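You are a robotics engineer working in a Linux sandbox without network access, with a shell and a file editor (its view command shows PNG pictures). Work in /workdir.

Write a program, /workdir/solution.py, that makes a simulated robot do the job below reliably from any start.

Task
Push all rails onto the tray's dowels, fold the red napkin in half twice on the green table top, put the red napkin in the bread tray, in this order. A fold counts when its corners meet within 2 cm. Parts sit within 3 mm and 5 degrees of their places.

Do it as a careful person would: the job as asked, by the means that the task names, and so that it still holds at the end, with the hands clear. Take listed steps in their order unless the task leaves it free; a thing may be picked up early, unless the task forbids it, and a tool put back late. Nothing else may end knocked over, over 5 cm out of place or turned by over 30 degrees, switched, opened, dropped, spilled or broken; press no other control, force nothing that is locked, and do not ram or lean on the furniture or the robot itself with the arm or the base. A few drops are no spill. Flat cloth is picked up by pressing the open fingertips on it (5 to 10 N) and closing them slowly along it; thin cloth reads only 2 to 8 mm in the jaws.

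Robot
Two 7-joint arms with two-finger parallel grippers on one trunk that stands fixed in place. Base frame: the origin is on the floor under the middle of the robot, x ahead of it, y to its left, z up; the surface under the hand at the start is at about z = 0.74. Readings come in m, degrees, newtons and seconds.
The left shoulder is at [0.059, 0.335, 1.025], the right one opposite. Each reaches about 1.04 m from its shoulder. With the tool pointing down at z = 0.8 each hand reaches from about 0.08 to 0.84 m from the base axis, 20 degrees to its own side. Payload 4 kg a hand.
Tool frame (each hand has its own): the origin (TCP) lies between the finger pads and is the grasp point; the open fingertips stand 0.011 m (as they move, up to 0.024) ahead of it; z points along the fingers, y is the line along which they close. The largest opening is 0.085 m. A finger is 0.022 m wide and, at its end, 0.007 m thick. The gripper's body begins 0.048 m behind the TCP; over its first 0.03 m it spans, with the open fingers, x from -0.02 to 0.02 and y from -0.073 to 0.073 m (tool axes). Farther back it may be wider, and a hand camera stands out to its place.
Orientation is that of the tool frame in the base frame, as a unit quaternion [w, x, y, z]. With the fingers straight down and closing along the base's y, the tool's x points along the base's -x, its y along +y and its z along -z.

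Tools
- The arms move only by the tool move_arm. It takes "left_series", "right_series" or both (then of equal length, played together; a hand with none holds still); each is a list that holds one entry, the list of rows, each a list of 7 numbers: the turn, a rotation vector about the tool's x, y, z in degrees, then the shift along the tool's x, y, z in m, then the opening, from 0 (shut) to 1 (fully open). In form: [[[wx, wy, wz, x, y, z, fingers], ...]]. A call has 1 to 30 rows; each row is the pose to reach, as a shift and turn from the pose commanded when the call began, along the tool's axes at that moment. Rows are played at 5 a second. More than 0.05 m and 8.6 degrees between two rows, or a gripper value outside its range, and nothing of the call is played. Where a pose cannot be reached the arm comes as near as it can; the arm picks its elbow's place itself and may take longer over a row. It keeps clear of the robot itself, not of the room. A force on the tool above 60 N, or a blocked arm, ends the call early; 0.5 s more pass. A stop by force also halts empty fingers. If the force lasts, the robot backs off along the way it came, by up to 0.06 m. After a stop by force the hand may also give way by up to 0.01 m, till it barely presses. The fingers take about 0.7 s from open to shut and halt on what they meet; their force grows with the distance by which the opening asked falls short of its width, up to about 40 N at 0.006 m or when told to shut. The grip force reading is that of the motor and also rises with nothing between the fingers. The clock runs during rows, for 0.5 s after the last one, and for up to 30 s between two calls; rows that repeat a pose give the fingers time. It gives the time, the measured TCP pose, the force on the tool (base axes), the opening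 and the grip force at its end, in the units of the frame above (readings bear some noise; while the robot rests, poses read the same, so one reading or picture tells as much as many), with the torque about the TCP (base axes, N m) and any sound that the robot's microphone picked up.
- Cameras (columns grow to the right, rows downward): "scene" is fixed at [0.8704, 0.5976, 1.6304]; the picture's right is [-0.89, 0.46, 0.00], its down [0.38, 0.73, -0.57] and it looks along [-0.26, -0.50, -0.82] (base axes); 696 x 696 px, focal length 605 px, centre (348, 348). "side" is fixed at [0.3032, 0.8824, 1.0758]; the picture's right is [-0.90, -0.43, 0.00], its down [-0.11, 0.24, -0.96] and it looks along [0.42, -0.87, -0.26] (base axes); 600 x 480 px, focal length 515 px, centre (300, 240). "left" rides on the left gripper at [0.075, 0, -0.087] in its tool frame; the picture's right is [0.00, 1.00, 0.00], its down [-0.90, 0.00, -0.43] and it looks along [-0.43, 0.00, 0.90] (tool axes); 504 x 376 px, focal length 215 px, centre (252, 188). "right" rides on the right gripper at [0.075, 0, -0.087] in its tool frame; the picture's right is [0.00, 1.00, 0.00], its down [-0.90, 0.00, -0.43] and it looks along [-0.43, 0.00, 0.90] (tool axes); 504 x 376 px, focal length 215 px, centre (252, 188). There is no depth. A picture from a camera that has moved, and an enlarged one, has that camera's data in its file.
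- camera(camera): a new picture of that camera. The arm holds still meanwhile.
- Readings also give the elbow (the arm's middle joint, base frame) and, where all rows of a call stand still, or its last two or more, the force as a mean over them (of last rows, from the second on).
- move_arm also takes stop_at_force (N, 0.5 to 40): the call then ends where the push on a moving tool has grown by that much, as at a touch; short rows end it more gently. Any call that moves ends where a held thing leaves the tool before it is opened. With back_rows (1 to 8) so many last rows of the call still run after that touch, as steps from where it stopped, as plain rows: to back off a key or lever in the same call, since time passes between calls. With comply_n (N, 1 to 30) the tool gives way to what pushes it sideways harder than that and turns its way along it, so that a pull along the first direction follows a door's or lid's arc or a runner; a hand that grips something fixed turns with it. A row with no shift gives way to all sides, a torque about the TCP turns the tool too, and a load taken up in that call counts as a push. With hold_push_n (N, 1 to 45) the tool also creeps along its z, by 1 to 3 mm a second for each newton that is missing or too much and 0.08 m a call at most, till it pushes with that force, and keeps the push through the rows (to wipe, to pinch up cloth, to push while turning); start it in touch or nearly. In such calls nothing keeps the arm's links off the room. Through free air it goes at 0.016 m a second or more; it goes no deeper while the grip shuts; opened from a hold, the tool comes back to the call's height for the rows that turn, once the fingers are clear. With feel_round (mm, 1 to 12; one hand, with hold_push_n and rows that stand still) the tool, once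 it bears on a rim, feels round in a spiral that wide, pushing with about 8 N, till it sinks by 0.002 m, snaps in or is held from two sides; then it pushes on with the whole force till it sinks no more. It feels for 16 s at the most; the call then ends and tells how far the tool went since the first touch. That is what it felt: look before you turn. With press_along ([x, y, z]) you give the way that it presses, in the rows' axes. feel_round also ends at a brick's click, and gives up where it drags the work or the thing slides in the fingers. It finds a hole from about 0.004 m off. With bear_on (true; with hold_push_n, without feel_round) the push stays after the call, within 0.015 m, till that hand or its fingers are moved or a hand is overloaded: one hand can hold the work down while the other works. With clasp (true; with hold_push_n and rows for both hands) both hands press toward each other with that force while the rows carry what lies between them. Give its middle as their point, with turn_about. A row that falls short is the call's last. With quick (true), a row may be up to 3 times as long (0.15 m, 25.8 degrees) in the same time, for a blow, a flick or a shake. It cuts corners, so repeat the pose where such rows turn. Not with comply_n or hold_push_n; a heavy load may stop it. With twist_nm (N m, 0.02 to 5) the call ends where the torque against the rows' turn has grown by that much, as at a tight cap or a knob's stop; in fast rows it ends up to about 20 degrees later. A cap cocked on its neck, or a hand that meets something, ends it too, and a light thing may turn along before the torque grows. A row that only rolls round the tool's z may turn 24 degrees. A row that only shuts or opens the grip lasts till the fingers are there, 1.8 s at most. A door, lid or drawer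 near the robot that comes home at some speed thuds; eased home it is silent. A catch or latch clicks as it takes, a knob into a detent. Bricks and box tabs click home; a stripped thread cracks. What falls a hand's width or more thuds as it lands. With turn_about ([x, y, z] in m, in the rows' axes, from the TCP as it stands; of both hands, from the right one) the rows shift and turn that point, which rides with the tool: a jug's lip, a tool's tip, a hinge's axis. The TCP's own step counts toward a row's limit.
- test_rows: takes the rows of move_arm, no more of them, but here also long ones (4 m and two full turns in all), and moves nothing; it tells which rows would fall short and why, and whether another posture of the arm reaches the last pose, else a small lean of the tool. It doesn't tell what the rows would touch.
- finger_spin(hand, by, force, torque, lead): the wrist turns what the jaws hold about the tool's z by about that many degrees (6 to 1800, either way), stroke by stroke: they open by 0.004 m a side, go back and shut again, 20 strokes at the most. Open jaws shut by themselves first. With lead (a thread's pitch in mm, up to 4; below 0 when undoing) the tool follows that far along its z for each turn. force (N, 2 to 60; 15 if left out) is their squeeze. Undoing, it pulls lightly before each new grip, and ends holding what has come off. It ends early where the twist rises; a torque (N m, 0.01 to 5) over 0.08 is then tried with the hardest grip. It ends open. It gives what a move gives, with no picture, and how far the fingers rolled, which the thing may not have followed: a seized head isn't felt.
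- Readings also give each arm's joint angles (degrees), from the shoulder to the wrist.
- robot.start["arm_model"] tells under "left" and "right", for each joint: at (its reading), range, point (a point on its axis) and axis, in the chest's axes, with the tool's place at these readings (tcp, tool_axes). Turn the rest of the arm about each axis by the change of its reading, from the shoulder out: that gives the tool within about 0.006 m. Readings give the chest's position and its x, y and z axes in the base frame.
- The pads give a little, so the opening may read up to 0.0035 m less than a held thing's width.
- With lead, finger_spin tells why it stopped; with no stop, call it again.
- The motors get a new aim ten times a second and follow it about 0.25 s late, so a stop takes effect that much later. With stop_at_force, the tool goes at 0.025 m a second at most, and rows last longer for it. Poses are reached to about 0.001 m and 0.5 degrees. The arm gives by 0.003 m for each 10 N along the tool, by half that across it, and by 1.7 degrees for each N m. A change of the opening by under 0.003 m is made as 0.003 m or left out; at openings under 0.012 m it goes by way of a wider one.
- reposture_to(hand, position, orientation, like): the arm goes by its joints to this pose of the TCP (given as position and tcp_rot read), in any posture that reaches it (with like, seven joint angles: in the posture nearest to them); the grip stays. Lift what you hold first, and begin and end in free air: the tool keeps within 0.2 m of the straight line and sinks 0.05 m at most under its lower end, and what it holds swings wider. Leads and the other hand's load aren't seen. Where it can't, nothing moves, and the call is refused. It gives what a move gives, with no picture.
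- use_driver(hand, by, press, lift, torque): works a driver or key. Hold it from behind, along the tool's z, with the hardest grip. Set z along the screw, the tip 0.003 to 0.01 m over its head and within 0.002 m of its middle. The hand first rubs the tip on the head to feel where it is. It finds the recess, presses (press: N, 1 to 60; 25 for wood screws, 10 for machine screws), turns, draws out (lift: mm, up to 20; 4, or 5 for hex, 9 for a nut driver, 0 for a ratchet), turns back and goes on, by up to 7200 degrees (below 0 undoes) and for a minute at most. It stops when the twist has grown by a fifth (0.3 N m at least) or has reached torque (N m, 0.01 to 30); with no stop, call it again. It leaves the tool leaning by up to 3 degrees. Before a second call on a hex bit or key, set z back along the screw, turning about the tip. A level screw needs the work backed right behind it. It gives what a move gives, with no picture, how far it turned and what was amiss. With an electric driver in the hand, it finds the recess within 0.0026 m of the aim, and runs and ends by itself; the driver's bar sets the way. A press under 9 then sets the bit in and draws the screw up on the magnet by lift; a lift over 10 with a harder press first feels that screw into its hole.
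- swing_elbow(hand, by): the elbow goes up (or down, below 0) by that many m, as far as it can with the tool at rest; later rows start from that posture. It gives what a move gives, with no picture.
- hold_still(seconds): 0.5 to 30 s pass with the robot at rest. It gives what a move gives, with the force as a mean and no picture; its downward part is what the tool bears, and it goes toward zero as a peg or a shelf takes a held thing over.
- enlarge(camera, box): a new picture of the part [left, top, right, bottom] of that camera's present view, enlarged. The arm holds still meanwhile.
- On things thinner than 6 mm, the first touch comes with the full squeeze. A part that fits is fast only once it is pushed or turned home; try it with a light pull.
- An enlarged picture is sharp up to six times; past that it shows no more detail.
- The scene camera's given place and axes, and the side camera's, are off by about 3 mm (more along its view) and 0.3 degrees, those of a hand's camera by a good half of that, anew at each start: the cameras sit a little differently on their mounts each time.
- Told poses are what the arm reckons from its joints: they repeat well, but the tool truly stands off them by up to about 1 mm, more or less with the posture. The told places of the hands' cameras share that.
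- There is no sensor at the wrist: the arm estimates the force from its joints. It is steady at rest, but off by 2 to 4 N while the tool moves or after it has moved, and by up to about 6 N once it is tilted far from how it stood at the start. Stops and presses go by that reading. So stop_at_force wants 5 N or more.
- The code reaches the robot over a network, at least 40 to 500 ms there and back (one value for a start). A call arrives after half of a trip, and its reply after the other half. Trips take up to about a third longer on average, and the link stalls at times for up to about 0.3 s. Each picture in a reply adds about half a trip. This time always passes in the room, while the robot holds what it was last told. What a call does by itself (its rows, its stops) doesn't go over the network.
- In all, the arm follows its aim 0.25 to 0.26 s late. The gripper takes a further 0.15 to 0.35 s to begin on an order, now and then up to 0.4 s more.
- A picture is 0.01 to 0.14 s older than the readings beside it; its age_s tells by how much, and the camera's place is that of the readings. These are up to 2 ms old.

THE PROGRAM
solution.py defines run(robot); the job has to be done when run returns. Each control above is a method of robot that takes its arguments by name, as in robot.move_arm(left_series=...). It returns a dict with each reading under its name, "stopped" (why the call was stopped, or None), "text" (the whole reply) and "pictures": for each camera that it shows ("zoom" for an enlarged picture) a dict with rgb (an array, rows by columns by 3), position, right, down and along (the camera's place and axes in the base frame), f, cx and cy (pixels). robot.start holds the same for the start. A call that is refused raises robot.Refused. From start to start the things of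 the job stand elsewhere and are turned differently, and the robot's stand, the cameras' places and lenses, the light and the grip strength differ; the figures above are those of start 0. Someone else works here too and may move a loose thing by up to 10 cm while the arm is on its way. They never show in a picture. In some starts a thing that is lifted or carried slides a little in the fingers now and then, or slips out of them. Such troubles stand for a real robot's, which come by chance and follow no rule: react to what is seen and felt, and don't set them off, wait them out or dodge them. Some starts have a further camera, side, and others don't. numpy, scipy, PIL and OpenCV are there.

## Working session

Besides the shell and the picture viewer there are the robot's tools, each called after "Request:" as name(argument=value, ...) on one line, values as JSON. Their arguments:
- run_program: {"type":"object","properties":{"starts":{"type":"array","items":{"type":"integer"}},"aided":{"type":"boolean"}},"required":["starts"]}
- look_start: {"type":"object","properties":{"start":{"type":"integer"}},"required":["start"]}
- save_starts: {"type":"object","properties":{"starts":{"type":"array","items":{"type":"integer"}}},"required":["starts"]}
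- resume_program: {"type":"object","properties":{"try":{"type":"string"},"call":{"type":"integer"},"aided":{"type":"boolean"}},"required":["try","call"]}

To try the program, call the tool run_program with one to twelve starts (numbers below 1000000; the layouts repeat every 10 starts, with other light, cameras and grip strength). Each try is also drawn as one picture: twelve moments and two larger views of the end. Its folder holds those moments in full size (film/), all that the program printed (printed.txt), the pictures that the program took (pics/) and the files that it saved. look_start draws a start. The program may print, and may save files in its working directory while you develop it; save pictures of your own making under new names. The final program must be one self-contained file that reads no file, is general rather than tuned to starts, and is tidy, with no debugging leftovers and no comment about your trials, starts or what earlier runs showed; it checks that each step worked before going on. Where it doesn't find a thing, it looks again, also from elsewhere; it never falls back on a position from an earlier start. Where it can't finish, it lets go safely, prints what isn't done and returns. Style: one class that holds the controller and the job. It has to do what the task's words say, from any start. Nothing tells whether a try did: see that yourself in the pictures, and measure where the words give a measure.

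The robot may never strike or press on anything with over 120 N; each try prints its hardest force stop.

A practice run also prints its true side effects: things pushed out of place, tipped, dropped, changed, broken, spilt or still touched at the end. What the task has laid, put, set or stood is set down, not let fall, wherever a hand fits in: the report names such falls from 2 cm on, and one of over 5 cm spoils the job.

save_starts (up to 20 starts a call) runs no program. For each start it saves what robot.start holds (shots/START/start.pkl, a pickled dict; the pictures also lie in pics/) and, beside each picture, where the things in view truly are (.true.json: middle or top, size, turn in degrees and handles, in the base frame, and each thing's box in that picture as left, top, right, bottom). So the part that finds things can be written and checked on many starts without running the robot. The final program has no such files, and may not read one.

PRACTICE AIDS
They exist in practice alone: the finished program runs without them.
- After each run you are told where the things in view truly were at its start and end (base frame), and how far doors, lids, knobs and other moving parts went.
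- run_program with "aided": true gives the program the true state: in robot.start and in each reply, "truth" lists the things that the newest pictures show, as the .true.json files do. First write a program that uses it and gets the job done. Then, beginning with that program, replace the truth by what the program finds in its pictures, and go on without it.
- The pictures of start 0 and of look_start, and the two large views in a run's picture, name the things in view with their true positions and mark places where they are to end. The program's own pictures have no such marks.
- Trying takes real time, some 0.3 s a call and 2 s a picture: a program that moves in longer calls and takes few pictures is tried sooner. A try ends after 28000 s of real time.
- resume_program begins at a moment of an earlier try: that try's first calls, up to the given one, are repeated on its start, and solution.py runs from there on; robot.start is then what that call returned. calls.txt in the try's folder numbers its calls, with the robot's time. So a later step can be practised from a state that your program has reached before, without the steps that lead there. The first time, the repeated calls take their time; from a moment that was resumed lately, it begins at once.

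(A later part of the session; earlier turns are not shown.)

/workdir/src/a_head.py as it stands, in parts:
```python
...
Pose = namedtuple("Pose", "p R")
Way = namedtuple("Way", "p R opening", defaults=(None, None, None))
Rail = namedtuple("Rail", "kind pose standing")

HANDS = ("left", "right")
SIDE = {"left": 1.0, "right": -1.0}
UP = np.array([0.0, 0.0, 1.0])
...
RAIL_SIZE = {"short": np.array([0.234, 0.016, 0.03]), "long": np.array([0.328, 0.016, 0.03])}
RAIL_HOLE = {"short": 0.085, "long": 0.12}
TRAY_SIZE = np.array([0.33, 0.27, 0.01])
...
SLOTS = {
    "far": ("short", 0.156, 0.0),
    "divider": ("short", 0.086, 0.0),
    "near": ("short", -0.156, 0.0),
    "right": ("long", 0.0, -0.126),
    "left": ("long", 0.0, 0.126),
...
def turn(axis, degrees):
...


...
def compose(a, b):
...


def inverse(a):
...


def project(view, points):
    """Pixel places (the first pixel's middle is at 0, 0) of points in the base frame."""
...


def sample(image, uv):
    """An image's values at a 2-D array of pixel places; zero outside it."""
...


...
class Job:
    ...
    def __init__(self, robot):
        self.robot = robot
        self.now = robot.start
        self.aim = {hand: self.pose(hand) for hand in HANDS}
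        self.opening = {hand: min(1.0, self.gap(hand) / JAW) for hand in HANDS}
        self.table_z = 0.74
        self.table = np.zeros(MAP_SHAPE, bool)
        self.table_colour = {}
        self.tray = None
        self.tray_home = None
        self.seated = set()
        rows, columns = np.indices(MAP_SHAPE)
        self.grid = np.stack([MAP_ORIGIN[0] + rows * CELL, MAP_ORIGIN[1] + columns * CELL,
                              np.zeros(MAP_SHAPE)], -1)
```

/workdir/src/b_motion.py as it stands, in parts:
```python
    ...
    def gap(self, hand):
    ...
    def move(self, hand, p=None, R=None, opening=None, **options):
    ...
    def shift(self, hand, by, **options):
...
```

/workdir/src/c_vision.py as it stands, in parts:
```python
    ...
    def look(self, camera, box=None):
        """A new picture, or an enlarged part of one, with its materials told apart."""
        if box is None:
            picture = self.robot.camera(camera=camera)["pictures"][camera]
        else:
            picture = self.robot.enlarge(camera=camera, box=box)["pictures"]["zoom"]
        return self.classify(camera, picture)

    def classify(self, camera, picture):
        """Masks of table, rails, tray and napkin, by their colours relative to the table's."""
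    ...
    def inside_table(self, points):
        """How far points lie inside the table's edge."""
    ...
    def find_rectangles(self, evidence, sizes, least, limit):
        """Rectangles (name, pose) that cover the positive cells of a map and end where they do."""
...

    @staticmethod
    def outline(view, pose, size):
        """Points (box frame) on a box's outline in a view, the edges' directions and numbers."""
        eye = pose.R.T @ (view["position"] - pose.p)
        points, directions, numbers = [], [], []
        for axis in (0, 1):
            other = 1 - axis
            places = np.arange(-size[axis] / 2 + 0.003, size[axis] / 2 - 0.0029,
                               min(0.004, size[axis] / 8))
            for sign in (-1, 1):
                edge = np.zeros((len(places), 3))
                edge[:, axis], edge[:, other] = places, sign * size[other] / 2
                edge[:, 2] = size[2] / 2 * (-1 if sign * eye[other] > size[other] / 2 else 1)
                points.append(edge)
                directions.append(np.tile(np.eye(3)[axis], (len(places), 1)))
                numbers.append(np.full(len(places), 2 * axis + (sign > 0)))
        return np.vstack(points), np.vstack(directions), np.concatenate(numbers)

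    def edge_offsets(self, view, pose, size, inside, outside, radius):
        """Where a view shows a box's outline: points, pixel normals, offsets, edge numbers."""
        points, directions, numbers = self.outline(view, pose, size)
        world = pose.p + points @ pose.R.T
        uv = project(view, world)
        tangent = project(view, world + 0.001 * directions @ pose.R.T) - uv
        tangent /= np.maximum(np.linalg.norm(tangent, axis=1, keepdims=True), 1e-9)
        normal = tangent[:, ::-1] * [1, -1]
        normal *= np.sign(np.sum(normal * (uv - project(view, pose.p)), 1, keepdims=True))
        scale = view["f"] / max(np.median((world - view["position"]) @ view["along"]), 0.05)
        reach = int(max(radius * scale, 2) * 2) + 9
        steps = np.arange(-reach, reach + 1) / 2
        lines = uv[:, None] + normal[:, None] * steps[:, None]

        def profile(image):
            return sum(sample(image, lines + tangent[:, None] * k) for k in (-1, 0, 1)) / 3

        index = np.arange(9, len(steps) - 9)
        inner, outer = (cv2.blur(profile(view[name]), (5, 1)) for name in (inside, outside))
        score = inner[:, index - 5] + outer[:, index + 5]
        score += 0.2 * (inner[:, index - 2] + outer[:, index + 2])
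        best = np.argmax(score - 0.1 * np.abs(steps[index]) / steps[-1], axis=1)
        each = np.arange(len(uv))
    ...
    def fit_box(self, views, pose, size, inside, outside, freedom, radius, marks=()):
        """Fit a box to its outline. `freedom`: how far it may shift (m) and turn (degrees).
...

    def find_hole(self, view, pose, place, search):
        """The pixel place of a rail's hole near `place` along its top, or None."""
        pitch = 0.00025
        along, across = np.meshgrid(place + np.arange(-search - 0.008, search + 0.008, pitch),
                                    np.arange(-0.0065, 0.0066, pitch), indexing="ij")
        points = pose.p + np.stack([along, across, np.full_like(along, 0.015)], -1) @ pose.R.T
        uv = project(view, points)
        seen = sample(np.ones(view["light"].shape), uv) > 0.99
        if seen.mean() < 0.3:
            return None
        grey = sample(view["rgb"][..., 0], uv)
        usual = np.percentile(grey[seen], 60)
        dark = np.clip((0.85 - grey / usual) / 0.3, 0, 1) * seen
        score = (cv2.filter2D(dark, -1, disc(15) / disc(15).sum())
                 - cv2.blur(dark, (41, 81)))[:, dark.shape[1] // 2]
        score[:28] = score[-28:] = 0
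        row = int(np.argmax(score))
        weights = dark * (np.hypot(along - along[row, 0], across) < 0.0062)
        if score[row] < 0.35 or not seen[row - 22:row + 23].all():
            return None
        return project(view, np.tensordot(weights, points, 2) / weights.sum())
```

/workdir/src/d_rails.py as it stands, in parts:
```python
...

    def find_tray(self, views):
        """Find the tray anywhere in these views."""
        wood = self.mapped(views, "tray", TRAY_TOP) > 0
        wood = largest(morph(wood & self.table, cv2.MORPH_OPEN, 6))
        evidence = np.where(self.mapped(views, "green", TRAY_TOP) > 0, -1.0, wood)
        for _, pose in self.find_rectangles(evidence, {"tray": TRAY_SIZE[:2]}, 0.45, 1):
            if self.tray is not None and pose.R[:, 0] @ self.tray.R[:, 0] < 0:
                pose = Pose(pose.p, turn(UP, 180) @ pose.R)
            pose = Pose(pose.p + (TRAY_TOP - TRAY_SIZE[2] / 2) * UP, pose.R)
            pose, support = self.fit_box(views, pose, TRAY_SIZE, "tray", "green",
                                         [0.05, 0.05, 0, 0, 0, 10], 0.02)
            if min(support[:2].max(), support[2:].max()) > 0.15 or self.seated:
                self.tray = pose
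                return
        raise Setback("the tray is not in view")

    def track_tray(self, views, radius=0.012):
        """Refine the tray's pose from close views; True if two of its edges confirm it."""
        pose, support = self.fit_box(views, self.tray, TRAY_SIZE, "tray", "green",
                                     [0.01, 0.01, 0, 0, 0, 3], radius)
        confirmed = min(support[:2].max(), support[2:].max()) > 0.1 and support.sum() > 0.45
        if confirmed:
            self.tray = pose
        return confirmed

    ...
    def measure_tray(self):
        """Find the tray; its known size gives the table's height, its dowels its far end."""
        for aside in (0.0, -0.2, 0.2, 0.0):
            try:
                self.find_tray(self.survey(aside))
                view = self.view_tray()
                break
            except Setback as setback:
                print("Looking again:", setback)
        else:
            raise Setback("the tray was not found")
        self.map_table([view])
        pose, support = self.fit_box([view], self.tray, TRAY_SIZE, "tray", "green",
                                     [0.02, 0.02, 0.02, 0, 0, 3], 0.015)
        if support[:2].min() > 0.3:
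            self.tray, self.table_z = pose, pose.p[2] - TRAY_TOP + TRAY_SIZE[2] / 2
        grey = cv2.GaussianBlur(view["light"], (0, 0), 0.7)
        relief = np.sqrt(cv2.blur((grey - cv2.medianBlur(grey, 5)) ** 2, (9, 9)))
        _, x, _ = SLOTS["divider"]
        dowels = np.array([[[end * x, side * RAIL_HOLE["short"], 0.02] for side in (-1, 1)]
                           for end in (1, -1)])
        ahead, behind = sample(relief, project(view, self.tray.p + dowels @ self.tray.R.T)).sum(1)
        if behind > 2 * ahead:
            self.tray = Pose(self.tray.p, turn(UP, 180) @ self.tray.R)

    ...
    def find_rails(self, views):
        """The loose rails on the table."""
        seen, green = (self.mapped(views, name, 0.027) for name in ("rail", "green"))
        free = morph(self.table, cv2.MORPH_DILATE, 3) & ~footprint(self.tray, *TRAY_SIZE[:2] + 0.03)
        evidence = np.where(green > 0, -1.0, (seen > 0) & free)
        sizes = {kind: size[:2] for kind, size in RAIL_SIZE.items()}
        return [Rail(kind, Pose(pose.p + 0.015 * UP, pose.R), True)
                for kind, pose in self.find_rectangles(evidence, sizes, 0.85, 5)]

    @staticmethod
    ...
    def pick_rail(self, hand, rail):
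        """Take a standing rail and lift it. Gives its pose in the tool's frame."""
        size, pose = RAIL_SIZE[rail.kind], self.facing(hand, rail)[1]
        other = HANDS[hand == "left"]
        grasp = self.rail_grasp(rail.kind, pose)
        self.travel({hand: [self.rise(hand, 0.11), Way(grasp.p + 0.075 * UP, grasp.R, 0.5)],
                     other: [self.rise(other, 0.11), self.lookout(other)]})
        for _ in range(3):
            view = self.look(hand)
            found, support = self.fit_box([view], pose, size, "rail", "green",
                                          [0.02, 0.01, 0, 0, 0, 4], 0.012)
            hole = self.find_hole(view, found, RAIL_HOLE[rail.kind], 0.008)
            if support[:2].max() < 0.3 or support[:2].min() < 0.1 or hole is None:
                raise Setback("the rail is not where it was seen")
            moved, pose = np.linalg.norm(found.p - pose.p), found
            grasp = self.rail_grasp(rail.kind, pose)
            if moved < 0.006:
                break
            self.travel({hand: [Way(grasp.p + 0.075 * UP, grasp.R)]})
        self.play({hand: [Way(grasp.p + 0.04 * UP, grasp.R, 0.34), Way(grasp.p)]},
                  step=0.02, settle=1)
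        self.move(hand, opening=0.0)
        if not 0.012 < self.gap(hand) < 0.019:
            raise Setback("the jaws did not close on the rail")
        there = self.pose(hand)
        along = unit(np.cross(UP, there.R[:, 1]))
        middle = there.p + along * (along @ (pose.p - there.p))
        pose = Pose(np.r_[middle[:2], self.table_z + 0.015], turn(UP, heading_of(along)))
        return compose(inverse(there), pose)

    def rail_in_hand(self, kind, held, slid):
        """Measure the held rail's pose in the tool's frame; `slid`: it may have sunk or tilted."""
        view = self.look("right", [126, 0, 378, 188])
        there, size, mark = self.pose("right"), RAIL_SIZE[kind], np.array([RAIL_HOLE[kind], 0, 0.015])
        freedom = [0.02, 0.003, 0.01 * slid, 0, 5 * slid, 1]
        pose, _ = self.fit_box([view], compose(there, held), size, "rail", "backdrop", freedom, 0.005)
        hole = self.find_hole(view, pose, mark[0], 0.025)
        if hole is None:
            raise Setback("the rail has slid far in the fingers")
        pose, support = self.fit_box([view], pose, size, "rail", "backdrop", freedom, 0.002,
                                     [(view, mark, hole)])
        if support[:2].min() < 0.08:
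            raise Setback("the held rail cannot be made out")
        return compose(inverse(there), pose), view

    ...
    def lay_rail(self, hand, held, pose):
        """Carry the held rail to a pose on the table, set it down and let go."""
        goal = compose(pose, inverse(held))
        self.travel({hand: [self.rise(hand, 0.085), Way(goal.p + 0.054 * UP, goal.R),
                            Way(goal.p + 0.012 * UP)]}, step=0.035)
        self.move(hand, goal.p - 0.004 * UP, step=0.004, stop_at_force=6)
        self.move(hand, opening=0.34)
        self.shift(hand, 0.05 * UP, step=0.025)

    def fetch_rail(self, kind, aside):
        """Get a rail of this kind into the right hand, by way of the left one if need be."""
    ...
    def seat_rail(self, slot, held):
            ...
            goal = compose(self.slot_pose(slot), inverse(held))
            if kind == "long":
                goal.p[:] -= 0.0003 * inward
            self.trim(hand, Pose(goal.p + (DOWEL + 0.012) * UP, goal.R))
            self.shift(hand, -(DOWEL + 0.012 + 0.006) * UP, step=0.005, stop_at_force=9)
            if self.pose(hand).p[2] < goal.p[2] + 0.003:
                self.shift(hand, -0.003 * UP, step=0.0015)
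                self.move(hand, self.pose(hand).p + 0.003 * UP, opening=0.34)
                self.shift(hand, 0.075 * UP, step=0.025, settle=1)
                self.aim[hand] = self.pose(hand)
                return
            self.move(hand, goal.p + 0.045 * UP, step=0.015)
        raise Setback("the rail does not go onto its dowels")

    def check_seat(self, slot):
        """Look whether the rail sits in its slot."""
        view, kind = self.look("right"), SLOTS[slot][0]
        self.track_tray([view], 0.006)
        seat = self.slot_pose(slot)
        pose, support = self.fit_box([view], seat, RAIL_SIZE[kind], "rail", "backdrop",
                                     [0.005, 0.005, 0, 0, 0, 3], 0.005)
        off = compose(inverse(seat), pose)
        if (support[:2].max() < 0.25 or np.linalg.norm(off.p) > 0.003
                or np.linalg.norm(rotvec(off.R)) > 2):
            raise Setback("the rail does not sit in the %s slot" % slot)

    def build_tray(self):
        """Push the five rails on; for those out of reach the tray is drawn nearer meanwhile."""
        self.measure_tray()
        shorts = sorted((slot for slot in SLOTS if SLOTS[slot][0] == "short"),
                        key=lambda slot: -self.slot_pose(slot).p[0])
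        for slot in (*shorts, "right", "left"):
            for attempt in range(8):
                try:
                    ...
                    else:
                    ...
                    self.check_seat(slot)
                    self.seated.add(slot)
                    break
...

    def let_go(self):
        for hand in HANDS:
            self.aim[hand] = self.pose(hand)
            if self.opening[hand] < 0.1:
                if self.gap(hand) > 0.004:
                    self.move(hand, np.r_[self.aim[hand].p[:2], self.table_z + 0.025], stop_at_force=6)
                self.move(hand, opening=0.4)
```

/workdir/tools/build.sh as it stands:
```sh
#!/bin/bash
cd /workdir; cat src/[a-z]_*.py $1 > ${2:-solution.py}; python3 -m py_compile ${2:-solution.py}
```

```bash
cd /workdir && head -90 runs/007_start0/printed.txt | cut -c1-330
```

```text
> measure_tray ()  [call 0 t=0]
    < fit_box = (P([ 0.7098 -0.4141  0.747 ]|[ 0.2 -0.  -0. ]), [0.     1.     0.7015 0.9552]) [call 5 cpu 0.0]
  < find_tray = None [call 5 cpu 0.2]
     tray P([ 0.7098 -0.4141  0.747 ]|[ 0.2 -0.  -0. ]) err mm [-0.2  0.9] true yaw -90.0 tilt 0 table_z 0.7400
    < fit_box = (P([ 0.7084 -0.4144  0.747 ]|[ 0.3  0.  -0. ]), [0.622  0.622  0.8657 0.9104]) [call 7 cpu 0.0]
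  < track_tray = True [call 7 cpu 0.0]
     tray P([ 0.7084 -0.4144  0.747 ]|[ 0.3  0.  -0. ]) err mm [-1.6  0.6] true yaw -90.0 tilt 0 table_z 0.7400
  < fit_box = (P([ 0.7084 -0.4144  0.7461]|[0.3 0.  0. ]), [0.6098 0.6341 0.8507 0.8955]) [call 7 cpu 0.0]
   tray P([ 0.7084 -0.4144  0.7461]|[0.3 0.  0. ]) err mm [-1.6  0.6] true yaw -90.0 tilt 0 table_z 0.7391
> draw_tray_near ((far))  [call 7 t=9]
    < fit_box = (P([ 0.7086 -0.4139  0.7461]|[0.3 0.  0. ]), [0.6098 0.5732 0.8955 0.8955]) [call 9 cpu 0.0]
  < track_tray = True [call 9 cpu 0.0]
     tray P([ 0.7086 -0.4139  0.7461]|[0.3 0.  0. ]) err mm [-1.4  1.1] true yaw -90.0 tilt 0 table_z 0.7391
  > slide_tray ([-0.1092 -0.0327  0.    ])  [call 9 t=10]
      < fit_box = (P([ 0.709  -0.4141  0.7461]|[0.2 0.  0. ]), [0.3659 0.     0.2388 0.    ]) [call 11 cpu 0.0]
    < track_tray = True [call 11 cpu 0.0]
       tray P([ 0.709  -0.4141  0.7461]|[0.2 0.  0. ]) err mm [-1.   0.9] true yaw -90.0 tilt 0 table_z 0.7391
    < fit_box = (P([ 0.6032 -0.4534  0.7461]|[-2.5  0.   0. ]), [0.7439 0.6341 0.     0.8806]) [call 18 cpu 0.0]
  < track_tray = True [call 18 cpu 0.0]
     tray P([ 0.6032 -0.4534  0.7461]|[-2.5  0.   0. ]) err mm [-0.8  1.6] true yaw -93.0 tilt 0 table_z 0.7391
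> fetch_rail (short, 0.0000)  [call 18 t=23]
  < find_rails = ((long, P([0.7645 0.3802 0.7541]|[2. 0. 0.]), True), (short, P([0.665  0.298  0.7541]|[0. 0. 0.]), True), (long, P([0.7116 0.0561 0.7541]|[8. 0. 0.]), True), (short, P([0.7075 0.2142 0.7541]|[12.  0.  0.]), True), (short, P([0.6486 0.138  0.7541]|[4. 0. 0.]), True)) [call 22 cpu 1.0]
     true: [('s', [0.644, 0.134, 0.755], 4.0, 0), ('s', [0.663, 0.295, 0.755], -179.0, 0), ('s', [0.706, 0.21, 0.755], 12.0, 0), ('l', [0.709, 0.053, 0.755], 8.0, 0), ('l', [0.765, 0.38, 0.755], 3.0, 0)]
  > pick_rail (right, (short, P([0.6486 0.138  0.7541]|[4. 0. 0.]), True))  [call 22 t=26]
    < fit_box = (P([0.6448 0.134  0.7541]|[4.4 0.  0. ]), [0.8621 0.8793 0.     1.    ]) [call 24 cpu 0.0]
    < find_hole = [254.3437 137.5008] [call 24 cpu 0.0]
  < pick_rail = P([-0.0078  0.      0.0144]|[  0.  -30.1 179.9]) [call 26 cpu 0.1]
< fetch_rail = P([-0.0078  0.      0.0144]|[  0.  -30.1 179.9]) [call 26 cpu 1.3]
> seat_rail (far, P([-0.0078  0.      0.0144]|[  0.  -30.1 179.9]))  [call 26 t=33]
    < fit_box = (P([0.6451 0.1349 0.7541]|[ 4.6 -0.  -0. ]), [0.3448 0.3621 0.     1.    ]) [call 27 cpu 0.0]
    < find_hole = [245.9432 179.9729] [call 27 cpu 0.0]
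    < fit_box = (P([0.6449 0.1349 0.7541]|[ 4.6 -0.  -0. ]), [0.3448 0.3621 0.     1.    ]) [call 27 cpu 0.0]
  < rail_in_hand = (P([-0.0077 -0.0001  0.0145]|[ -0.2 -30.1 180. ]), view) [call 27 cpu 0.1]
    < fit_box = (P([0.644  0.1348 0.7556]|[4.6 0.1 0. ]), [0.3621 0.3621 0.     1.    ]) [call 28 cpu 0.0]
    < find_hole = [245.8855 179.9248] [call 28 cpu 0.0]
    < fit_box = (P([0.6441 0.1347 0.7558]|[4.7 0.3 0. ]), [0.3621 0.3621 0.     1.    ]) [call 28 cpu 0.0]
  < rail_in_hand = (P([-0.0076 -0.      0.0126]|[  -0.3  -30.3 -180. ]), view) [call 28 cpu 0.1]
    < fit_box = (P([ 0.7302 -0.4581  0.8127]|[-92.3   0.4  -0.2]), [0.3621 0.3621 0.     1.    ]) [call 30 cpu 0.0]
    < find_hole = [246.8384 180.1236] [call 30 cpu 0.0]
    < fit_box = (P([ 0.7302 -0.458   0.8124]|[-92.3   0.1  -0.2]), [0.3621 0.3621 0.     1.    ]) [call 30 cpu 0.0]
  < rail_in_hand = (P([-0.0075 -0.0016  0.0127]|[  -0.3  -30.4 -179.9]), view) [call 30 cpu 0.0]
    < fit_box = (P([ 0.6064 -0.4547  0.7461]|[-2.8  0.   0. ]), [0.6341 0.     0.     0.5522]) [call 31 cpu 0.0]
  < track_tray = True [call 31 cpu 0.0]
     tray P([ 0.6064 -0.4547  0.7461]|[-2.8  0.   0. ]) err mm [2.4 0.3] true yaw -93.0 tilt 0 table_z 0.7391
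      [35] stopped in row 9 (right hand): the force on the tool changed by as much as was asked; the commanded pose now l 
> check_seat (far)  [call 38 t=48]
    < fit_box = (P([ 0.6064 -0.4547  0.7461]|[-2.9  0.   0. ]), [0.7073 0.     0.     0.    ]) [call 39 cpu 0.0]
  < track_tray = False [call 39 cpu 0.0]
     tray P([ 0.6064 -0.4547  0.7461]|[-2.8  0.   0. ]) err mm [ 1.4 -0.7] true yaw -93.0 tilt 0 table_z 0.7391
  < fit_box = (P([ 0.7618 -0.463   0.7661]|[-92.7  -0.    0. ]), [0.5345 0.8966 0.     1.    ]) [call 39 cpu 0.0]
   true: [('s', [0.76, -0.462, 0.767], -93.0, 0), ('s', [0.663, 0.295, 0.755], -179.0, 0), ('s', [0.706, 0.21, 0.755], 12.0, 0), ('l', [0.709, 0.053, 0.755], 8.0, 0), ('l', [0.765, 0.38, 0.755], 3.0, 0)]
> draw_tray_near ((divider))  [call 39 t=48]
> fetch_rail (short, 0.0000)  [call 39 t=48]
  < find_rails = ((long, P([0.7655 0.3802 0.7541]|[2. 0. 0.]), True), (long, P([0.7109 0.0558 0.7541]|[8. 0. 0.]), True), (short, P([0.666  0.298  0.7541]|[0. 0. 0.]), True), (short, P([0.705  0.2134 0.7541]|[12.  0.  0.]), True)) [call 43 cpu 0.8]
     true: [('s', [0.76, -0.462, 0.767], -93.0, 0), ('s', [0.663, 0.295, 0.755], -179.0, 0), ('s', [0.706, 0.21, 0.755], 12.0, 0), ('l', [0.709, 0.053, 0.755], 8.0, 0), ('l', [0.765, 0.38, 0.755], 3.0, 0)]
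  < staging_place = P([0.66   0.1    0.7541]|[10.  0.  0.]) [call 43 cpu 0.2]
  > pick_rail (left, (short, P([0.705  0.2134 0.7541]|[12.  0.  0.]), True))  [call 43 t=52]
    < fit_box = (P([0.7072 0.211  0.7541]|[11.8  0.   0. ]), [0.8448 0.8621 0.     1.    ]) [call 45 cpu 0.0]
    < find_hole = [253.3391 131.1917] [call 45 cpu 0.0]
  < pick_rail = P([-0.0075  0.      0.0151]|[  0.  -29.8 180. ]) [call 47 cpu 0.0]
  > lay_rail (left, P([-0.0075  0.      0.0151]|[  0.  -29.8 180. ]), P([0.66   0.1    0.7541]|[10.  0.  0.]))  [call 47 t=58]
      [49] stopped in row 4 (left hand): the force on the tool changed by as much as was asked; the commanded pose now li 
  > pick_rail (right, (short, P([0.66   0.1    0.7541]|[10.  0.  0.]), True))  [call 51 t=64]
    < fit_box = (P([0.6572 0.0995 0.7541]|[10.  0.  0.]), [0.4483 0.8966 0.     1.    ]) [call 53 cpu 0.0]
    < find_hole = [249.3686 133.1115] [call 53 cpu 0.0]
  < pick_rail = P([-0.0052 -0.      0.0138]|[   0.   -30.  -179.8]) [call 55 cpu 0.0]
< fetch_rail = P([-0.0052 -0.      0.0138]|[   0.   -30.  -179.8]) [call 55 cpu 1.3]
> seat_rail (divider, P([-0.0052 -0.      0.0138]|[   0.   -30.  -179.8]))  [call 55 t=70]
    < fit_box = (P([0.6586 0.0996 0.7541]|[10.5 -0.  -0. ]), [0.3793 0.3793 0.     1.    ]) [call 56 cpu 0.0]
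    < find_hole = [245.5169 164.7614] [call 56 cpu 0.0]
    < fit_box = (P([0.6583 0.0996 0.7541]|[10.5 -0.  -0. ]), [0.3793 0.3793 0.     1.    ]) [call 56 cpu 0.0]
  < rail_in_hand = (P([-0.0043 -0.0006  0.0143]|[  -0.1  -30.  -179.8]), view) [call 56 cpu 0.0]
    < fit_box = (P([0.6574 0.0994 0.7557]|[10.5  0.1  0. ]), [0.3793 0.3793 0.     1.    ]) [call 57 cpu 0.0]
    < find_hole = [245.536  164.7152] [call 57 cpu 0.0]
    < fit_box = (P([0.6575 0.0994 0.7558]|[10.5  0.2  0. ]), [0.3793 0.3793 0.     1.    ]) [call 57 cpu 0.0]
  < rail_in_hand = (P([-0.0042 -0.0005  0.0125]|[  -0.1  -30.2 -179.8]), view) [call 57 cpu 0.1]
    < fit_box = (P([ 0.7234 -0.4622  0.8133]|[-92.5   0.2   0.1]), [0.3621 0.3621 0.     1.    ]) [call 59 cpu 0.0]
    < find_hole = [246.6048 164.9408] [call 59 cpu 0.0]
    < fit_box = (P([ 0.7234 -0.4619  0.8128]|[-92.5  -0.3   0.1]), [0.3793 0.3793 0.     1.    ]) [call 59 cpu 0.0]
  < rail_in_hand = (P([-0.0037 -0.0017  0.0131]|[  -0.3  -30.2 -179.7]), view) [call 59 cpu 0.0]
    < fit_box = (P([ 0.6064 -0.4546  0.7461]|[-3.  0.  0.]), [0.622 0.    0.    0.   ]) [call 60 cpu 0.0]
  < track_tray = False [call 60 cpu 0.0]
     tray P([ 0.6064 -0.4547  0.7461]|[-2.8  0.   0. ]) err mm [ 1.4 -0.7] true yaw -93.0 tilt 0 table_z 0.7391
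    < fit_box = (P([ 0.6064 -0.4535  0.7461]|[-2.7  0.   0. ]), [0.7439 0.6463 0.     0.    ]) [call 62 cpu 0.0]
  < track_tray = False [call 62 cpu 0.0]
     tray P([ 0.6064 -0.4547  0.7461]|[-2.8  0.   0. ]) err mm [ 1.4 -0.7] true yaw -93.0 tilt 0 table_z 0.7391
    < fit_box = (P([ 0.6218 -0.4542  0.7461]|[-2.7 -0.  -0. ]), [0.7561 0.6341 0.     0.    ]) [call 63 cpu 0.0]
  < find_tray = None [call 63 cpu 0.1]
     tray P([ 0.6218 -0.4542  0.7461]|[-2.7 -0.  -0. ]) err mm [16.8 -0.2] true yaw -93.0 tilt 0 table_z 0.7391
    < fit_box = (P([ 0.6218 -0.4542  0.7461]|[-2.7 -0.  -0. ]), [0.7195 0.622  0.     0.    ]) [call 65 cpu 0.0]
```

View /workdir/runs/007_start0/film.png

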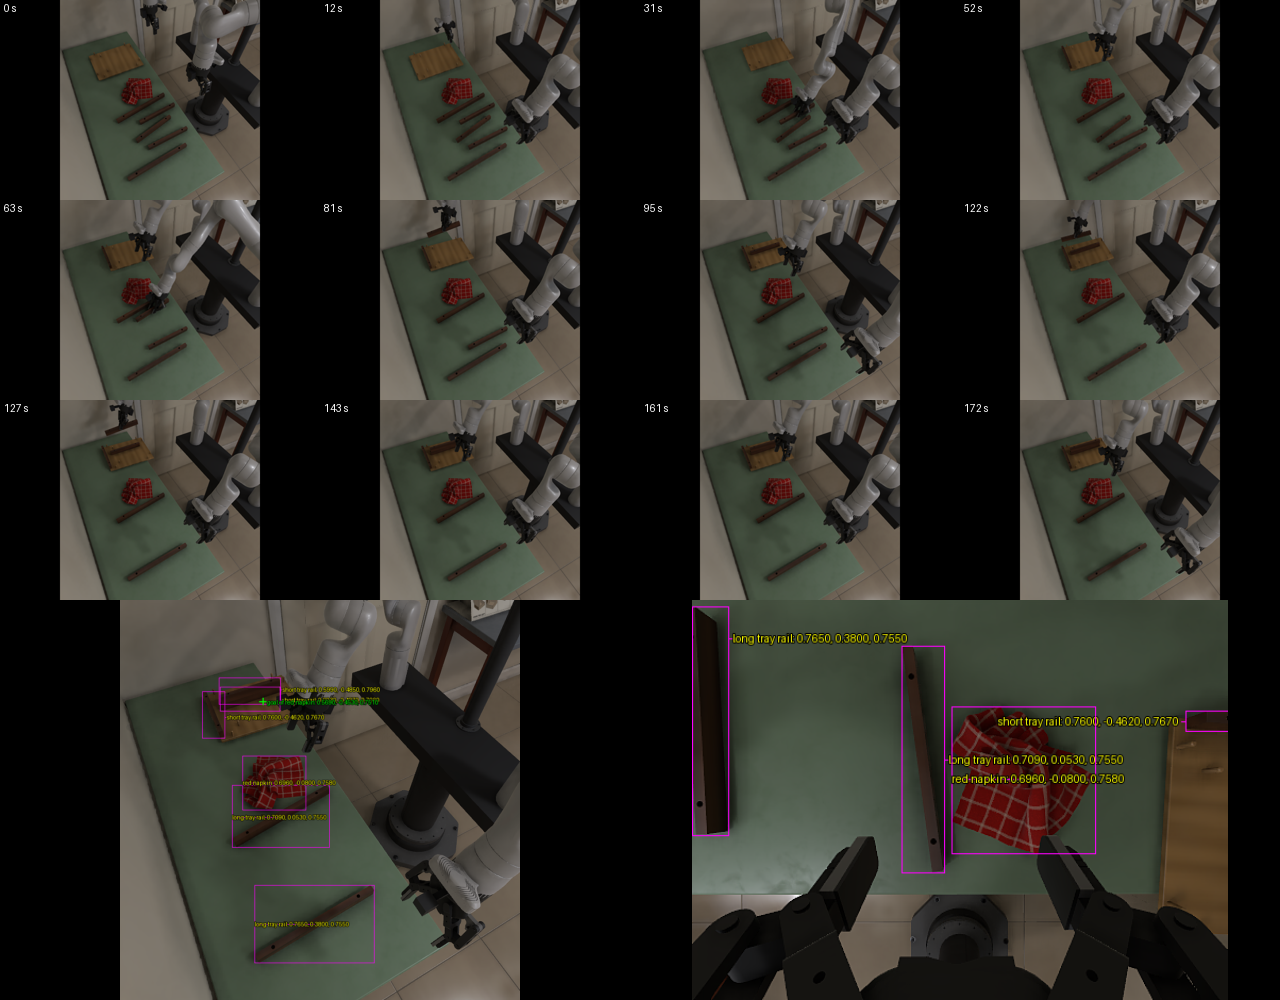

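```bash
cd /workdir && python3 - <<'E'
import re
p='src/c_vision.py'; s=open(p).read()
s=s.replace('''        if box is None:
            picture = self.robot.camera(camera=camera)["pictures"][camera]
        else:
            picture = self.robot.enlarge(camera=camera, box=box)["pictures"]["zoom"]
        return self.classify(camera, picture)
''','''        if box is None:
            reply = self.robot.camera(camera=camera)
        else:
            reply = self.robot.enlarge(camera=camera, box=box)
        self.now = {**self.now, **reply}
        return self.classify(camera, reply["pictures"][camera if box is None else "zoom"])
''')
a=s.index('    @staticmethod\n    def outline'); b=s.index('    def find_hole')
s=s[:a]+'''    @staticmethod
    def outline(view, pose, box):
        """Points (body frame) on a box's outline in a view, the edges' directions and numbers."""
        eye, size = pose.R.T @ (view["position"] - pose.p) - box.middle, box.size
        points, directions, numbers = [], [], []
        for axis in (0, 1):
            other = 1 - axis
            places = np.arange(-size[axis] / 2 + 0.003, size[axis] / 2 - 0.0029,
                               min(0.004, size[axis] / 8))
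            for sign in (-1, 1):
                edge = np.zeros((len(places), 3))
                edge[:, axis], edge[:, other] = places, sign * size[other] / 2
                edge[:, 2] = size[2] / 2 * (-1 if sign * eye[other] > size[other] / 2 else 1)
                points.append(edge + box.middle)
                directions.append(np.tile(np.eye(3)[axis], (len(places), 1)))
                numbers.append(np.full(len(places), 2 * axis + (sign > 0)))
        return np.vstack(points), np.vstack(directions), np.concatenate(numbers)

    def edge_offsets(self, view, pose, box, radius):
        """Where a view shows a box's outline: points, pixel normals, offsets, edge numbers."""
        points, directions, numbers = self.outline(view, pose, box)
        world = pose.p + points @ pose.R.T
        uv = project(view, world)
        tangent = project(view, world + 0.001 * directions @ pose.R.T) - uv
        tangent /= np.maximum(np.linalg.norm(tangent, axis=1, keepdims=True), 1e-9)
        normal = tangent[:, ::-1] * [1, -1]
        middle = project(view, pose.p + pose.R @ box.middle)
        normal *= np.sign(np.sum(normal * (uv - middle), 1, keepdims=True))
        scale = view["f"] / max(np.median((world - view["position"]) @ view["along"]), 0.05)
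        reach = int(max(radius * scale, 2) * 2) + 9
        steps = np.arange(-reach, reach + 1) / 2
        lines = uv[:, None] + normal[:, None] * steps[:, None]

        def profile(image):
            return sum(sample(image, lines + tangent[:, None] * k) for k in (-1, 0, 1)) / 3

        index = np.arange(9, len(steps) - 9)
        inner, outer = (cv2.blur(profile(view[name]), (5, 1)) for name in (box.inside, box.outside))
        score = inner[:, index - 5] + outer[:, index + 5]
        score += 0.2 * (inner[:, index - 2] + outer[:, index + 2])
        best = np.argmax(score - 0.1 * np.abs(steps[index]) / steps[-1], axis=1)
        each = np.arange(len(uv))
        rgb = profile(view["rgb"])[each[:, None], index[best][:, None] + np.arange(-8, 9)]
        first, last = rgb[:, 1:4].mean(1), rgb[:, -4:-1].mean(1)
        contrast = np.maximum(np.sum((first - last) ** 2, 1), 1.0)
        share = np.einsum("nkc,nc->nk", rgb[:, 3:-3] - last[:, None], first - last)
        share = np.clip(share / contrast[:, None], 0, 1)
        offsets = steps[index[best]] - 2.75 + 0.5 * share.sum(1)
        good = score[each, best] > 1.75
        return points[good], normal[good], offsets[good], numbers[good]

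    def fit_body(self, views, pose, boxes, freedom, radius, marks=()):
        """Fit a body of boxes to its outline. `freedom`: how far it may shift (m) and turn (degrees).

        `marks` are (view, point in the body's frame, pixel place). Gives the pose and, for the
        sides -y, +y, -x and +x, how much edge the best view confirms, in the first box's edges.
        """
        freedom = np.asarray(freedom, float) + 1e-7
        moved, support = np.zeros(6), np.zeros(4)
        nudges = np.eye(6) * np.r_[[1e-4] * 3, [1e-2] * 3]

        def stepped(change):
            return compose(pose, Pose(change[:3], turn(change[3:], 1)))

        for search in (radius, radius / 2, min(radius / 3, 0.003), 0.0015):
            parts = [(view, *map(np.concatenate, zip(*(self.edge_offsets(view, pose, box, search)
                                                       for box in boxes)))) for view in views]
            for view, point, uv in marks:
                miss = uv - project(view, pose.p + pose.R @ point)
                parts.append((view, np.tile(point, (16, 1)), np.tile(np.eye(2), (8, 1)),
                              np.tile(miss, 8), np.full(16, 4)))
            slopes, offsets = [], np.concatenate([part[3] for part in parts])
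            if len(offsets) < 8:
                return pose, np.zeros(4)
            for view, points, normals, _, _ in parts:
                before = project(view, pose.p + points @ pose.R.T)
                slopes.append(np.stack([
                    np.sum((project(view, q.p + points @ q.R.T) - before) * normals, 1)
                    for q in map(stepped, nudges)], 1) / nudges.sum(0))
            slopes, change = np.vstack(slopes), np.zeros(6)
            for spread in (20.0, 5.0, 2.0, 1.0, 0.6, 0.6):
                weights = 1 / (1 + ((offsets - slopes @ change) / spread) ** 2) ** 2
                weighted = slopes.T * weights
                change = np.linalg.solve(weighted @ slopes + np.diag(freedom ** -2),
                                         weighted @ offsets - moved / freedom ** 2)
            fits = np.abs(offsets - slopes @ change) < 1.2
            pose, moved, support = stepped(change), moved + change, np.zeros(4)
            totals = np.bincount(self.outline(views[0], pose, boxes[0])[2])
            for part, kept in zip(parts, np.split(fits, np.cumsum([len(p[3]) for p in parts]))):
                support = np.maximum(support, np.bincount(part[4][kept], minlength=5)[:4] / totals)
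        return pose, support

'''+s[b:]
open(p,'w').write(s)

p='src/a_head.py'; s=open(p).read()
s=s.replace('''Rail = namedtuple("Rail", "kind pose standing")
''','''Rail = namedtuple("Rail", "kind pose standing")
Box = namedtuple("Box", "size inside outside middle", defaults=(np.zeros(3),))
''')
s=s.replace('''        self.seated = set()
''','''        self.seated = []
        self.carried = None
''')
open(p,'w').write(s)

p='src/d_rails.py'; s=open(p).read()
s=s.replace('''    def find_tray(self, views):''','''    def tray_boxes(self):
        """The tray's base and the rails that sit on it."""
        boxes = [Box(TRAY_SIZE, "tray", "green")]
        for kind, x, y in (SLOTS[slot] for slot in self.seated):
            size = RAIL_SIZE[kind][[1, 0, 2]] if kind == "short" else RAIL_SIZE[kind]
            boxes.append(Box(size, "rail", "backdrop", np.array([x, y, (TRAY_SIZE[2] + size[2]) / 2])))
        return boxes

    def find_tray(self, views):''')
s=s.replace('''            pose, support = self.fit_box(views, pose, TRAY_SIZE, "tray", "green",
                                         [0.05, 0.05, 0, 0, 0, 10], 0.02)''','''            pose, support = self.fit_body(views, pose, self.tray_boxes(),
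                                          [0.05, 0.05, 0, 0, 0, 10], 0.02)''')
s=s.replace('''        pose, support = self.fit_box(views, self.tray, TRAY_SIZE, "tray", "green",
                                     [0.01, 0.01, 0, 0, 0, 3], radius)''','''        pose, support = self.fit_body(views, self.tray, self.tray_boxes(),
                                      [0.01, 0.01, 0, 0, 0, 3], radius)''')
s=s.replace('''        pose, support = self.fit_box([view], self.tray, TRAY_SIZE, "tray", "green",
                                     [0.02, 0.02, 0.02, 0, 0, 3], 0.015)''','''        pose, support = self.fit_body([view], self.tray, self.tray_boxes(),
                                      [0.02, 0.02, 0.02, 0, 0, 3], 0.015)''')
s=s.replace('''            found, support = self.fit_box([view], pose, size, "rail", "green",
                                          [0.02, 0.01, 0, 0, 0, 4], 0.012)''','''            found, support = self.fit_body([view], pose, [Box(size, "rail", "backdrop")],
                                           [0.02, 0.01, 0, 0, 0, 4], 0.012)''')
s=s.replace('''        there, size, mark = self.pose("right"), RAIL_SIZE[kind], np.array([RAIL_HOLE[kind], 0, 0.015])
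''','''        there, mark = self.pose("right"), np.array([RAIL_HOLE[kind], 0, 0.015])
        boxes = [Box(RAIL_SIZE[kind], "rail", "backdrop")]
''')
s=s.replace('self.fit_box([view], compose(there, held), size, "rail", "backdrop", freedom, 0.005)','self.fit_body([view], compose(there, held), boxes, freedom, 0.005)')
s=s.replace('''        pose, support = self.fit_box([view], pose, size, "rail", "backdrop", freedom, 0.002,
                                     [(view, mark, hole)])''','''        pose, support = self.fit_body([view], pose, boxes, freedom, 0.002, [(view, mark, hole)])''')
s=s.replace('''        pose, support = self.fit_box([view], seat, RAIL_SIZE[kind], "rail", "backdrop",
                                     [0.005, 0.005, 0, 0, 0, 3], 0.005)''','''        pose, support = self.fit_body([view], seat, [Box(RAIL_SIZE[kind], "rail", "backdrop")],
                                      [0.005, 0.005, 0, 0, 0, 3], 0.005)''')
s=s.replace('''        return [Rail(kind, Pose(pose.p + 0.015 * UP, pose.R), True)
                for kind, pose in self.find_rectangles(evidence, sizes, 0.85, 5)]''','''        return [Rail(kind, Pose(pose.p + 0.015 * UP, pose.R), True)
                for kind, pose in self.find_rectangles(evidence, sizes, 0.85, 9)
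                if self.inside_table(pose.p) > 0.03]''')
s=s.replace('''        return compose(inverse(there), pose)

    def rail_in_hand''','''        self.carried = hand, compose(inverse(there), pose), pose
        return self.carried[1]

    def rail_in_hand''')
s=s.replace('''        self.move(hand, opening=0.34)
        self.shift(hand, 0.05 * UP, step=0.025)
''','''        self.move(hand, opening=0.34)
        self.carried = None
        self.shift(hand, 0.05 * UP, step=0.025)
''')
s=s.replace('''                self.shift(hand, 0.075 * UP, step=0.025, settle=1)
''','''                self.carried = None
                self.shift(hand, 0.075 * UP, step=0.025, settle=1)
''')
s=s.replace('self.seated.add(slot)','self.seated.append(slot)')
a=s.index('    def let_go')
s=s[:a]+'''    def let_go(self):
        """Put a rail that is still held back where it was taken, and open the hands."""
        self.aim = {hand: self.pose(hand) for hand in HANDS}
        if self.carried is not None and self.gap(self.carried[0]) > 0.008:
            self.lay_rail(*self.carried)
        self.carried = None
        for hand in HANDS:
            if self.opening[hand] < 0.1:
                self.move(hand, opening=0.4)
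'''
open(p,'w').write(s)
E
sed -i 's/fit_box/fit_body/' dev/trace.py; grep -n fit_box src/*.py; tools/build.sh dev/trace.py && echo ok
```

```text
ok
```

Request:
run_program(starts=[0,1], aided=true)

```text
start 0: the program ran to its end; ended at 383 s after 325 calls; force stops 0; side effects: none; picture: runs/008_start0/film.png
truly, at the start (base frame, m): short tray rail middle [0.644, 0.134, 0.755], turned 4.0 degrees; short tray rail middle [0.663, 0.295, 0.755], turned -179.0 degrees; short tray rail middle [0.706, 0.21, 0.755], turned 12.0 degrees; long tray rail middle [0.709, 0.053, 0.755], turned 8.0 degrees; long tray rail middle [0.765, 0.38, 0.755], turned 3.0 degrees; red napkin middle [0.696, -0.08, 0.758], its own corners [[0.727, -0.055, 0.741], [0.767, -0.117, 0.759], [0.688, -0.214, 0.741], [0.616, 0.012, 0.741]], 32% lying open; green table top top [0.77, -0.08, 0.74], turned -90.0 degrees; bread tray inside top [0.675, -0.415, 0.752], turned -90.0 degrees; bread tray middle [0.71, -0.415, 0.758], turned -90.0 degrees
truly, at the end (base frame, m): short tray rail middle [0.871, -0.409, 0.767], turned -91.0 degrees; short tray rail middle [0.559, -0.403, 0.767], turned 89.0 degrees; short tray rail middle [0.8, -0.408, 0.767], turned -91.0 degrees; long tray rail middle [0.712, -0.533, 0.767], turned -1.0 degrees; long tray rail middle [0.717, -0.281, 0.767], turned -1.0 degrees; red napkin middle [0.691, -0.074, 0.753], its own corners [[0.727, -0.055, 0.741], [0.768, -0.107, 0.761], [0.687, -0.227, 0.741], [0.613, 0.014, 0.741]], 35% lying open; green table top top [0.77, -0.08, 0.74], turned -90.0 degrees; bread tray inside top [0.68, -0.406, 0.752], turned -91.0 degrees; bread tray middle [0.715, -0.407, 0.758], turned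 -91.0 degrees
8 t=363]
    < fit_body = (P([0.6991 0.0793 0.7543]|[15.4  0.   0. ]), [0.7407 0.7531 0.     1.    ]) [call 310 cpu 0.0]
    < find_hole = [250.6429 109.8165] [call 310 cpu 0.0]
  < pick_rail = P([-0.0178 -0.      0.0088]|[   0.   -29.7 -179.9]) [call 312 cpu 0.0]
< fetch_rail = P([-0.0178 -0.      0.0088]|[   0.   -29.7 -179.9]) [call 312 cpu 1.9]
> seat_rail (left, P([-0.0178 -0.      0.0088]|[   0.   -29.7 -179.9]))  [call 312 t=370]
    < fit_body = (P([0.6989 0.0801 0.7543]|[15.6 -0.  -0. ]), [0.3333 0.3333 0.     0.    ]) [call 313 cpu 0.0]
    < find_hole = [245.9558  96.2887] [call 313 cpu 0.0]
    < fit_body = (P([0.6992 0.0802 0.7543]|[15.6 -0.   0. ]), [0.3333 0.3333 0.     0.    ]) [call 313 cpu 0.0]
  < rail_in_hand = (P([-0.0175 -0.0003  0.0089]|[  -0.2  -29.7 -179.8]), view) [call 313 cpu 0.1]
    < fit_body = (P([0.6992 0.0801 0.756 ]|[15.7  0.1  0. ]), [0.3333 0.3333 0.     0.    ]) [call 314 cpu 0.0]
    < find_hole = [245.8959  96.3501] [call 314 cpu 0.0]
    < fit_body = (P([0.6982 0.0798 0.756 ]|[15.7  0.2  0. ]), [0.3333 0.3333 0.     0.    ]) [call 314 cpu 0.0]
  < rail_in_hand = (P([-0.0176 -0.0002  0.0069]|[  -0.3  -29.9 -179.8]), view) [call 314 cpu 0.1]
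    < fit_body = (P([ 0.7135 -0.3093  0.813 ]|[-0.9  0.5 -0.1]), [0.2716 0.2593 0.     0.    ]) [call 316 cpu 0.0]
    < find_hole = [245.5649  96.7561] [call 316 cpu 0.0]
    < fit_body = (P([ 0.7136 -0.3093  0.8129]|[-0.9  0.6 -0.1]), [0.2716 0.2593 0.     0.    ]) [call 316 cpu 0.0]
  < rail_in_hand = (P([-0.0176 -0.0006  0.0071]|[  -0.4  -29.9 -179.8]), view) [call 316 cpu 0.0]
    < fit_body = (P([ 0.7155 -0.4067  0.7463]|[-0.7 -0.  -0. ]), [0.     0.5854 0.     1.0896]) [call 317 cpu 0.1]
  < track_tray = True [call 317 cpu 0.1]
     tray P([ 0.7155 -0.4067  0.7463]|[-0.7 -0.  -0. ]) err mm [0.5 0.3] true yaw -91.0 tilt 0 table_z 0.7393
> check_seat (left)  [call 324 t=383]
    < fit_body = (P([ 0.7153 -0.4082  0.7463]|[-0.6 -0.  -0. ]), [0.     0.7317 0.0149 1.2836]) [call 325 cpu 0.0]
  < track_tray = True [call 325 cpu 0.0]
     tray P([ 0.7153 -0.4082  0.7463]|[-0.6 -0.  -0. ]) err mm [ 0.3 -1.2] true yaw -91.0 tilt 0 table_z 0.7393
  < fit_body = (P([ 0.7174 -0.2805  0.7663]|[-0.8 -0.  -0. ]), [0.6049 0.7531 0.     1.    ]) [call 325 cpu 0.0]
   true: [('s', [0.871, -0.409, 0.767], -91.0, 0), ('s', [0.559, -0.403, 0.767], 89.0, 0), ('s', [0.8, -0.408, 0.767], -91.0, 0), ('l', [0.712, -0.533, 0.767], -1.0, 0), ('l', [0.717, -0.281, 0.767], -1.0, 0)]
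END call 325 t 383.1

start 1: the program ran to its end; ended at 186 s after 133 calls; force stops 0; side effects: none; picture: runs/008_start1/film.png
truly, at the start (base frame, m): short tray rail middle [0.658, 0.085, 0.755], turned -162.0 degrees; short tray rail middle [0.747, 0.191, 0.755], turned 179.0 degrees; short tray rail middle [0.71, 0.241, 0.755], turned 0.0 degrees; long tray rail middle [0.72, 0.303, 0.755], turned -8.0 degrees; long tray rail middle [0.691, 0.423, 0.755], turned -13.0 degrees; red napkin middle [0.696, -0.08, 0.758], its own corners [[0.727, -0.055, 0.741], [0.767, -0.117, 0.759], [0.688, -0.214, 0.741], [0.616, 0.012, 0.741]], 32% lying open; green table top top [0.77, -0.08, 0.74], turned -90.0 degrees; bread tray inside top [0.675, -0.415, 0.752], turned -90.0 degrees; bread tray middle [0.71, -0.415, 0.758], turned -90.0 degrees
truly, at the end (base frame, m): short tray rail middle [0.666, 0.076, 0.755], turned -161.0 degrees; short tray rail middle [0.747, 0.191, 0.755], turned 179.0 degrees; short tray rail middle [0.71, 0.241, 0.755], turned 0.0 degrees; long tray rail middle [0.72, 0.303, 0.755], turned -8.0 degrees; long tray rail middle [0.691, 0.423, 0.755], turned -13.0 degrees; red napkin middle [0.696, -0.08, 0.758], its own corners [[0.727, -0.055, 0.741], [0.767, -0.117, 0.759], [0.688, -0.214, 0.741], [0.616, 0.012, 0.741]], 32% lying open; green table top top [0.77, -0.08, 0.74], turned -90.0 degrees; bread tray inside top [0.568, -0.453, 0.751], turned -93.0 degrees
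ail cannot be made out
> let_go ()  [call 116 t=162]
  > lay_rail (right, P([-0.0086 -0.0001  0.0138]|[   0.   -30.3 -179.8]), P([0.6601 0.0734 0.755 ]|[18.1  0.   0. ]))  [call 116 t=162]
> draw_tray_near ((far))  [call 120 t=169]
> fetch_rail (short, 0.1200)  [call 120 t=169]
  < find_rails = ((short, P([0.6645 0.0757 0.755 ]|[18.  0.  0.]), True), (long, P([0.7179 0.3029 0.755 ]|[-8.  0.  0.]), True), (short, P([0.709 0.241 0.755]|[0. 0. 0.]), True), (long, P([0.692  0.4261 0.755 ]|[-12.   0.   0.]), True), (short, P([0.7449 0.1897 0.755 ]|[-2.  0.  0.]), True)) [call 124 cpu 0.8]
     true: [('s', [0.666, 0.077, 0.755], -162.0, 0), ('s', [0.747, 0.191, 0.755], 179.0, 0), ('s', [0.71, 0.241, 0.755], 0.0, 0), ('l', [0.72, 0.303, 0.755], -8.0, 0), ('l', [0.691, 0.423, 0.755], -13.0, 0)]
  > pick_rail (right, (short, P([0.6645 0.0757 0.755 ]|[18.  0.  0.]), True))  [call 124 t=171]
    < fit_body = (P([0.6615 0.0733 0.755 ]|[18.2  0.   0. ]), [0.8793 0.8793 0.     1.    ]) [call 126 cpu 0.0]
    < find_hole = [252.2328 134.4822] [call 126 cpu 0.0]
  < pick_rail = P([-0.0076  0.0001  0.0143]|[  0.  -29.6 179.8]) [call 128 cpu 0.0]
< fetch_rail = P([-0.0076  0.0001  0.0143]|[  0.  -29.6 179.8]) [call 128 cpu 1.0]
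> seat_rail (far, P([-0.0076  0.0001  0.0143]|[  0.  -29.6 179.8]))  [call 128 t=179]
    < fit_body = (P([0.6608 0.0719 0.755 ]|[18.4  0.  -0. ]), [0.3621 0.2069 0.     1.    ]) [call 129 cpu 0.0]
    < find_hole = [255.0018 172.8831] [call 129 cpu 0.0]
    < fit_body = (P([0.6619 0.0723 0.755 ]|[18.5  0.  -0. ]), [0.3793 0.     0.     0.    ]) [call 129 cpu 0.0]
  ! rail_in_hand: the held rail cannot be made out [call 129]
! seat_rail: the held rail cannot be made out [call 129]
The far rail, once more: the held rail cannot be made out
> let_go ()  [call 129 t=179]
  > lay_rail (right, P([-0.0076  0.0001  0.0143]|[  0.  -29.6 179.8]), P([0.6615 0.0732 0.755 ]|[18.6  0.   0. ]))  [call 129 t=179]
      [131] stopped in row 4 (right hand): the force on the tool changed by as much as was asked; the commanded pose now l 
Traceback (most recent call last):
  File "solution.py", line 899, in run
    _main(job)
    ~~~~~^^^^^
  File "solution.py", line 904, in _main
    job.run()
    ~~~~~~~^^
  File "solution.py", line 832, in run
    self.build_tray()
    ~~~~~~~~~~~~~~~^^
  File "solution.py", line 819, in build_tray
    raise Setback("the %s rail is not on its dowels" % slot)
<run_path>.Setback: the far rail is not on its dowels
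END call 133 t 185.6
```

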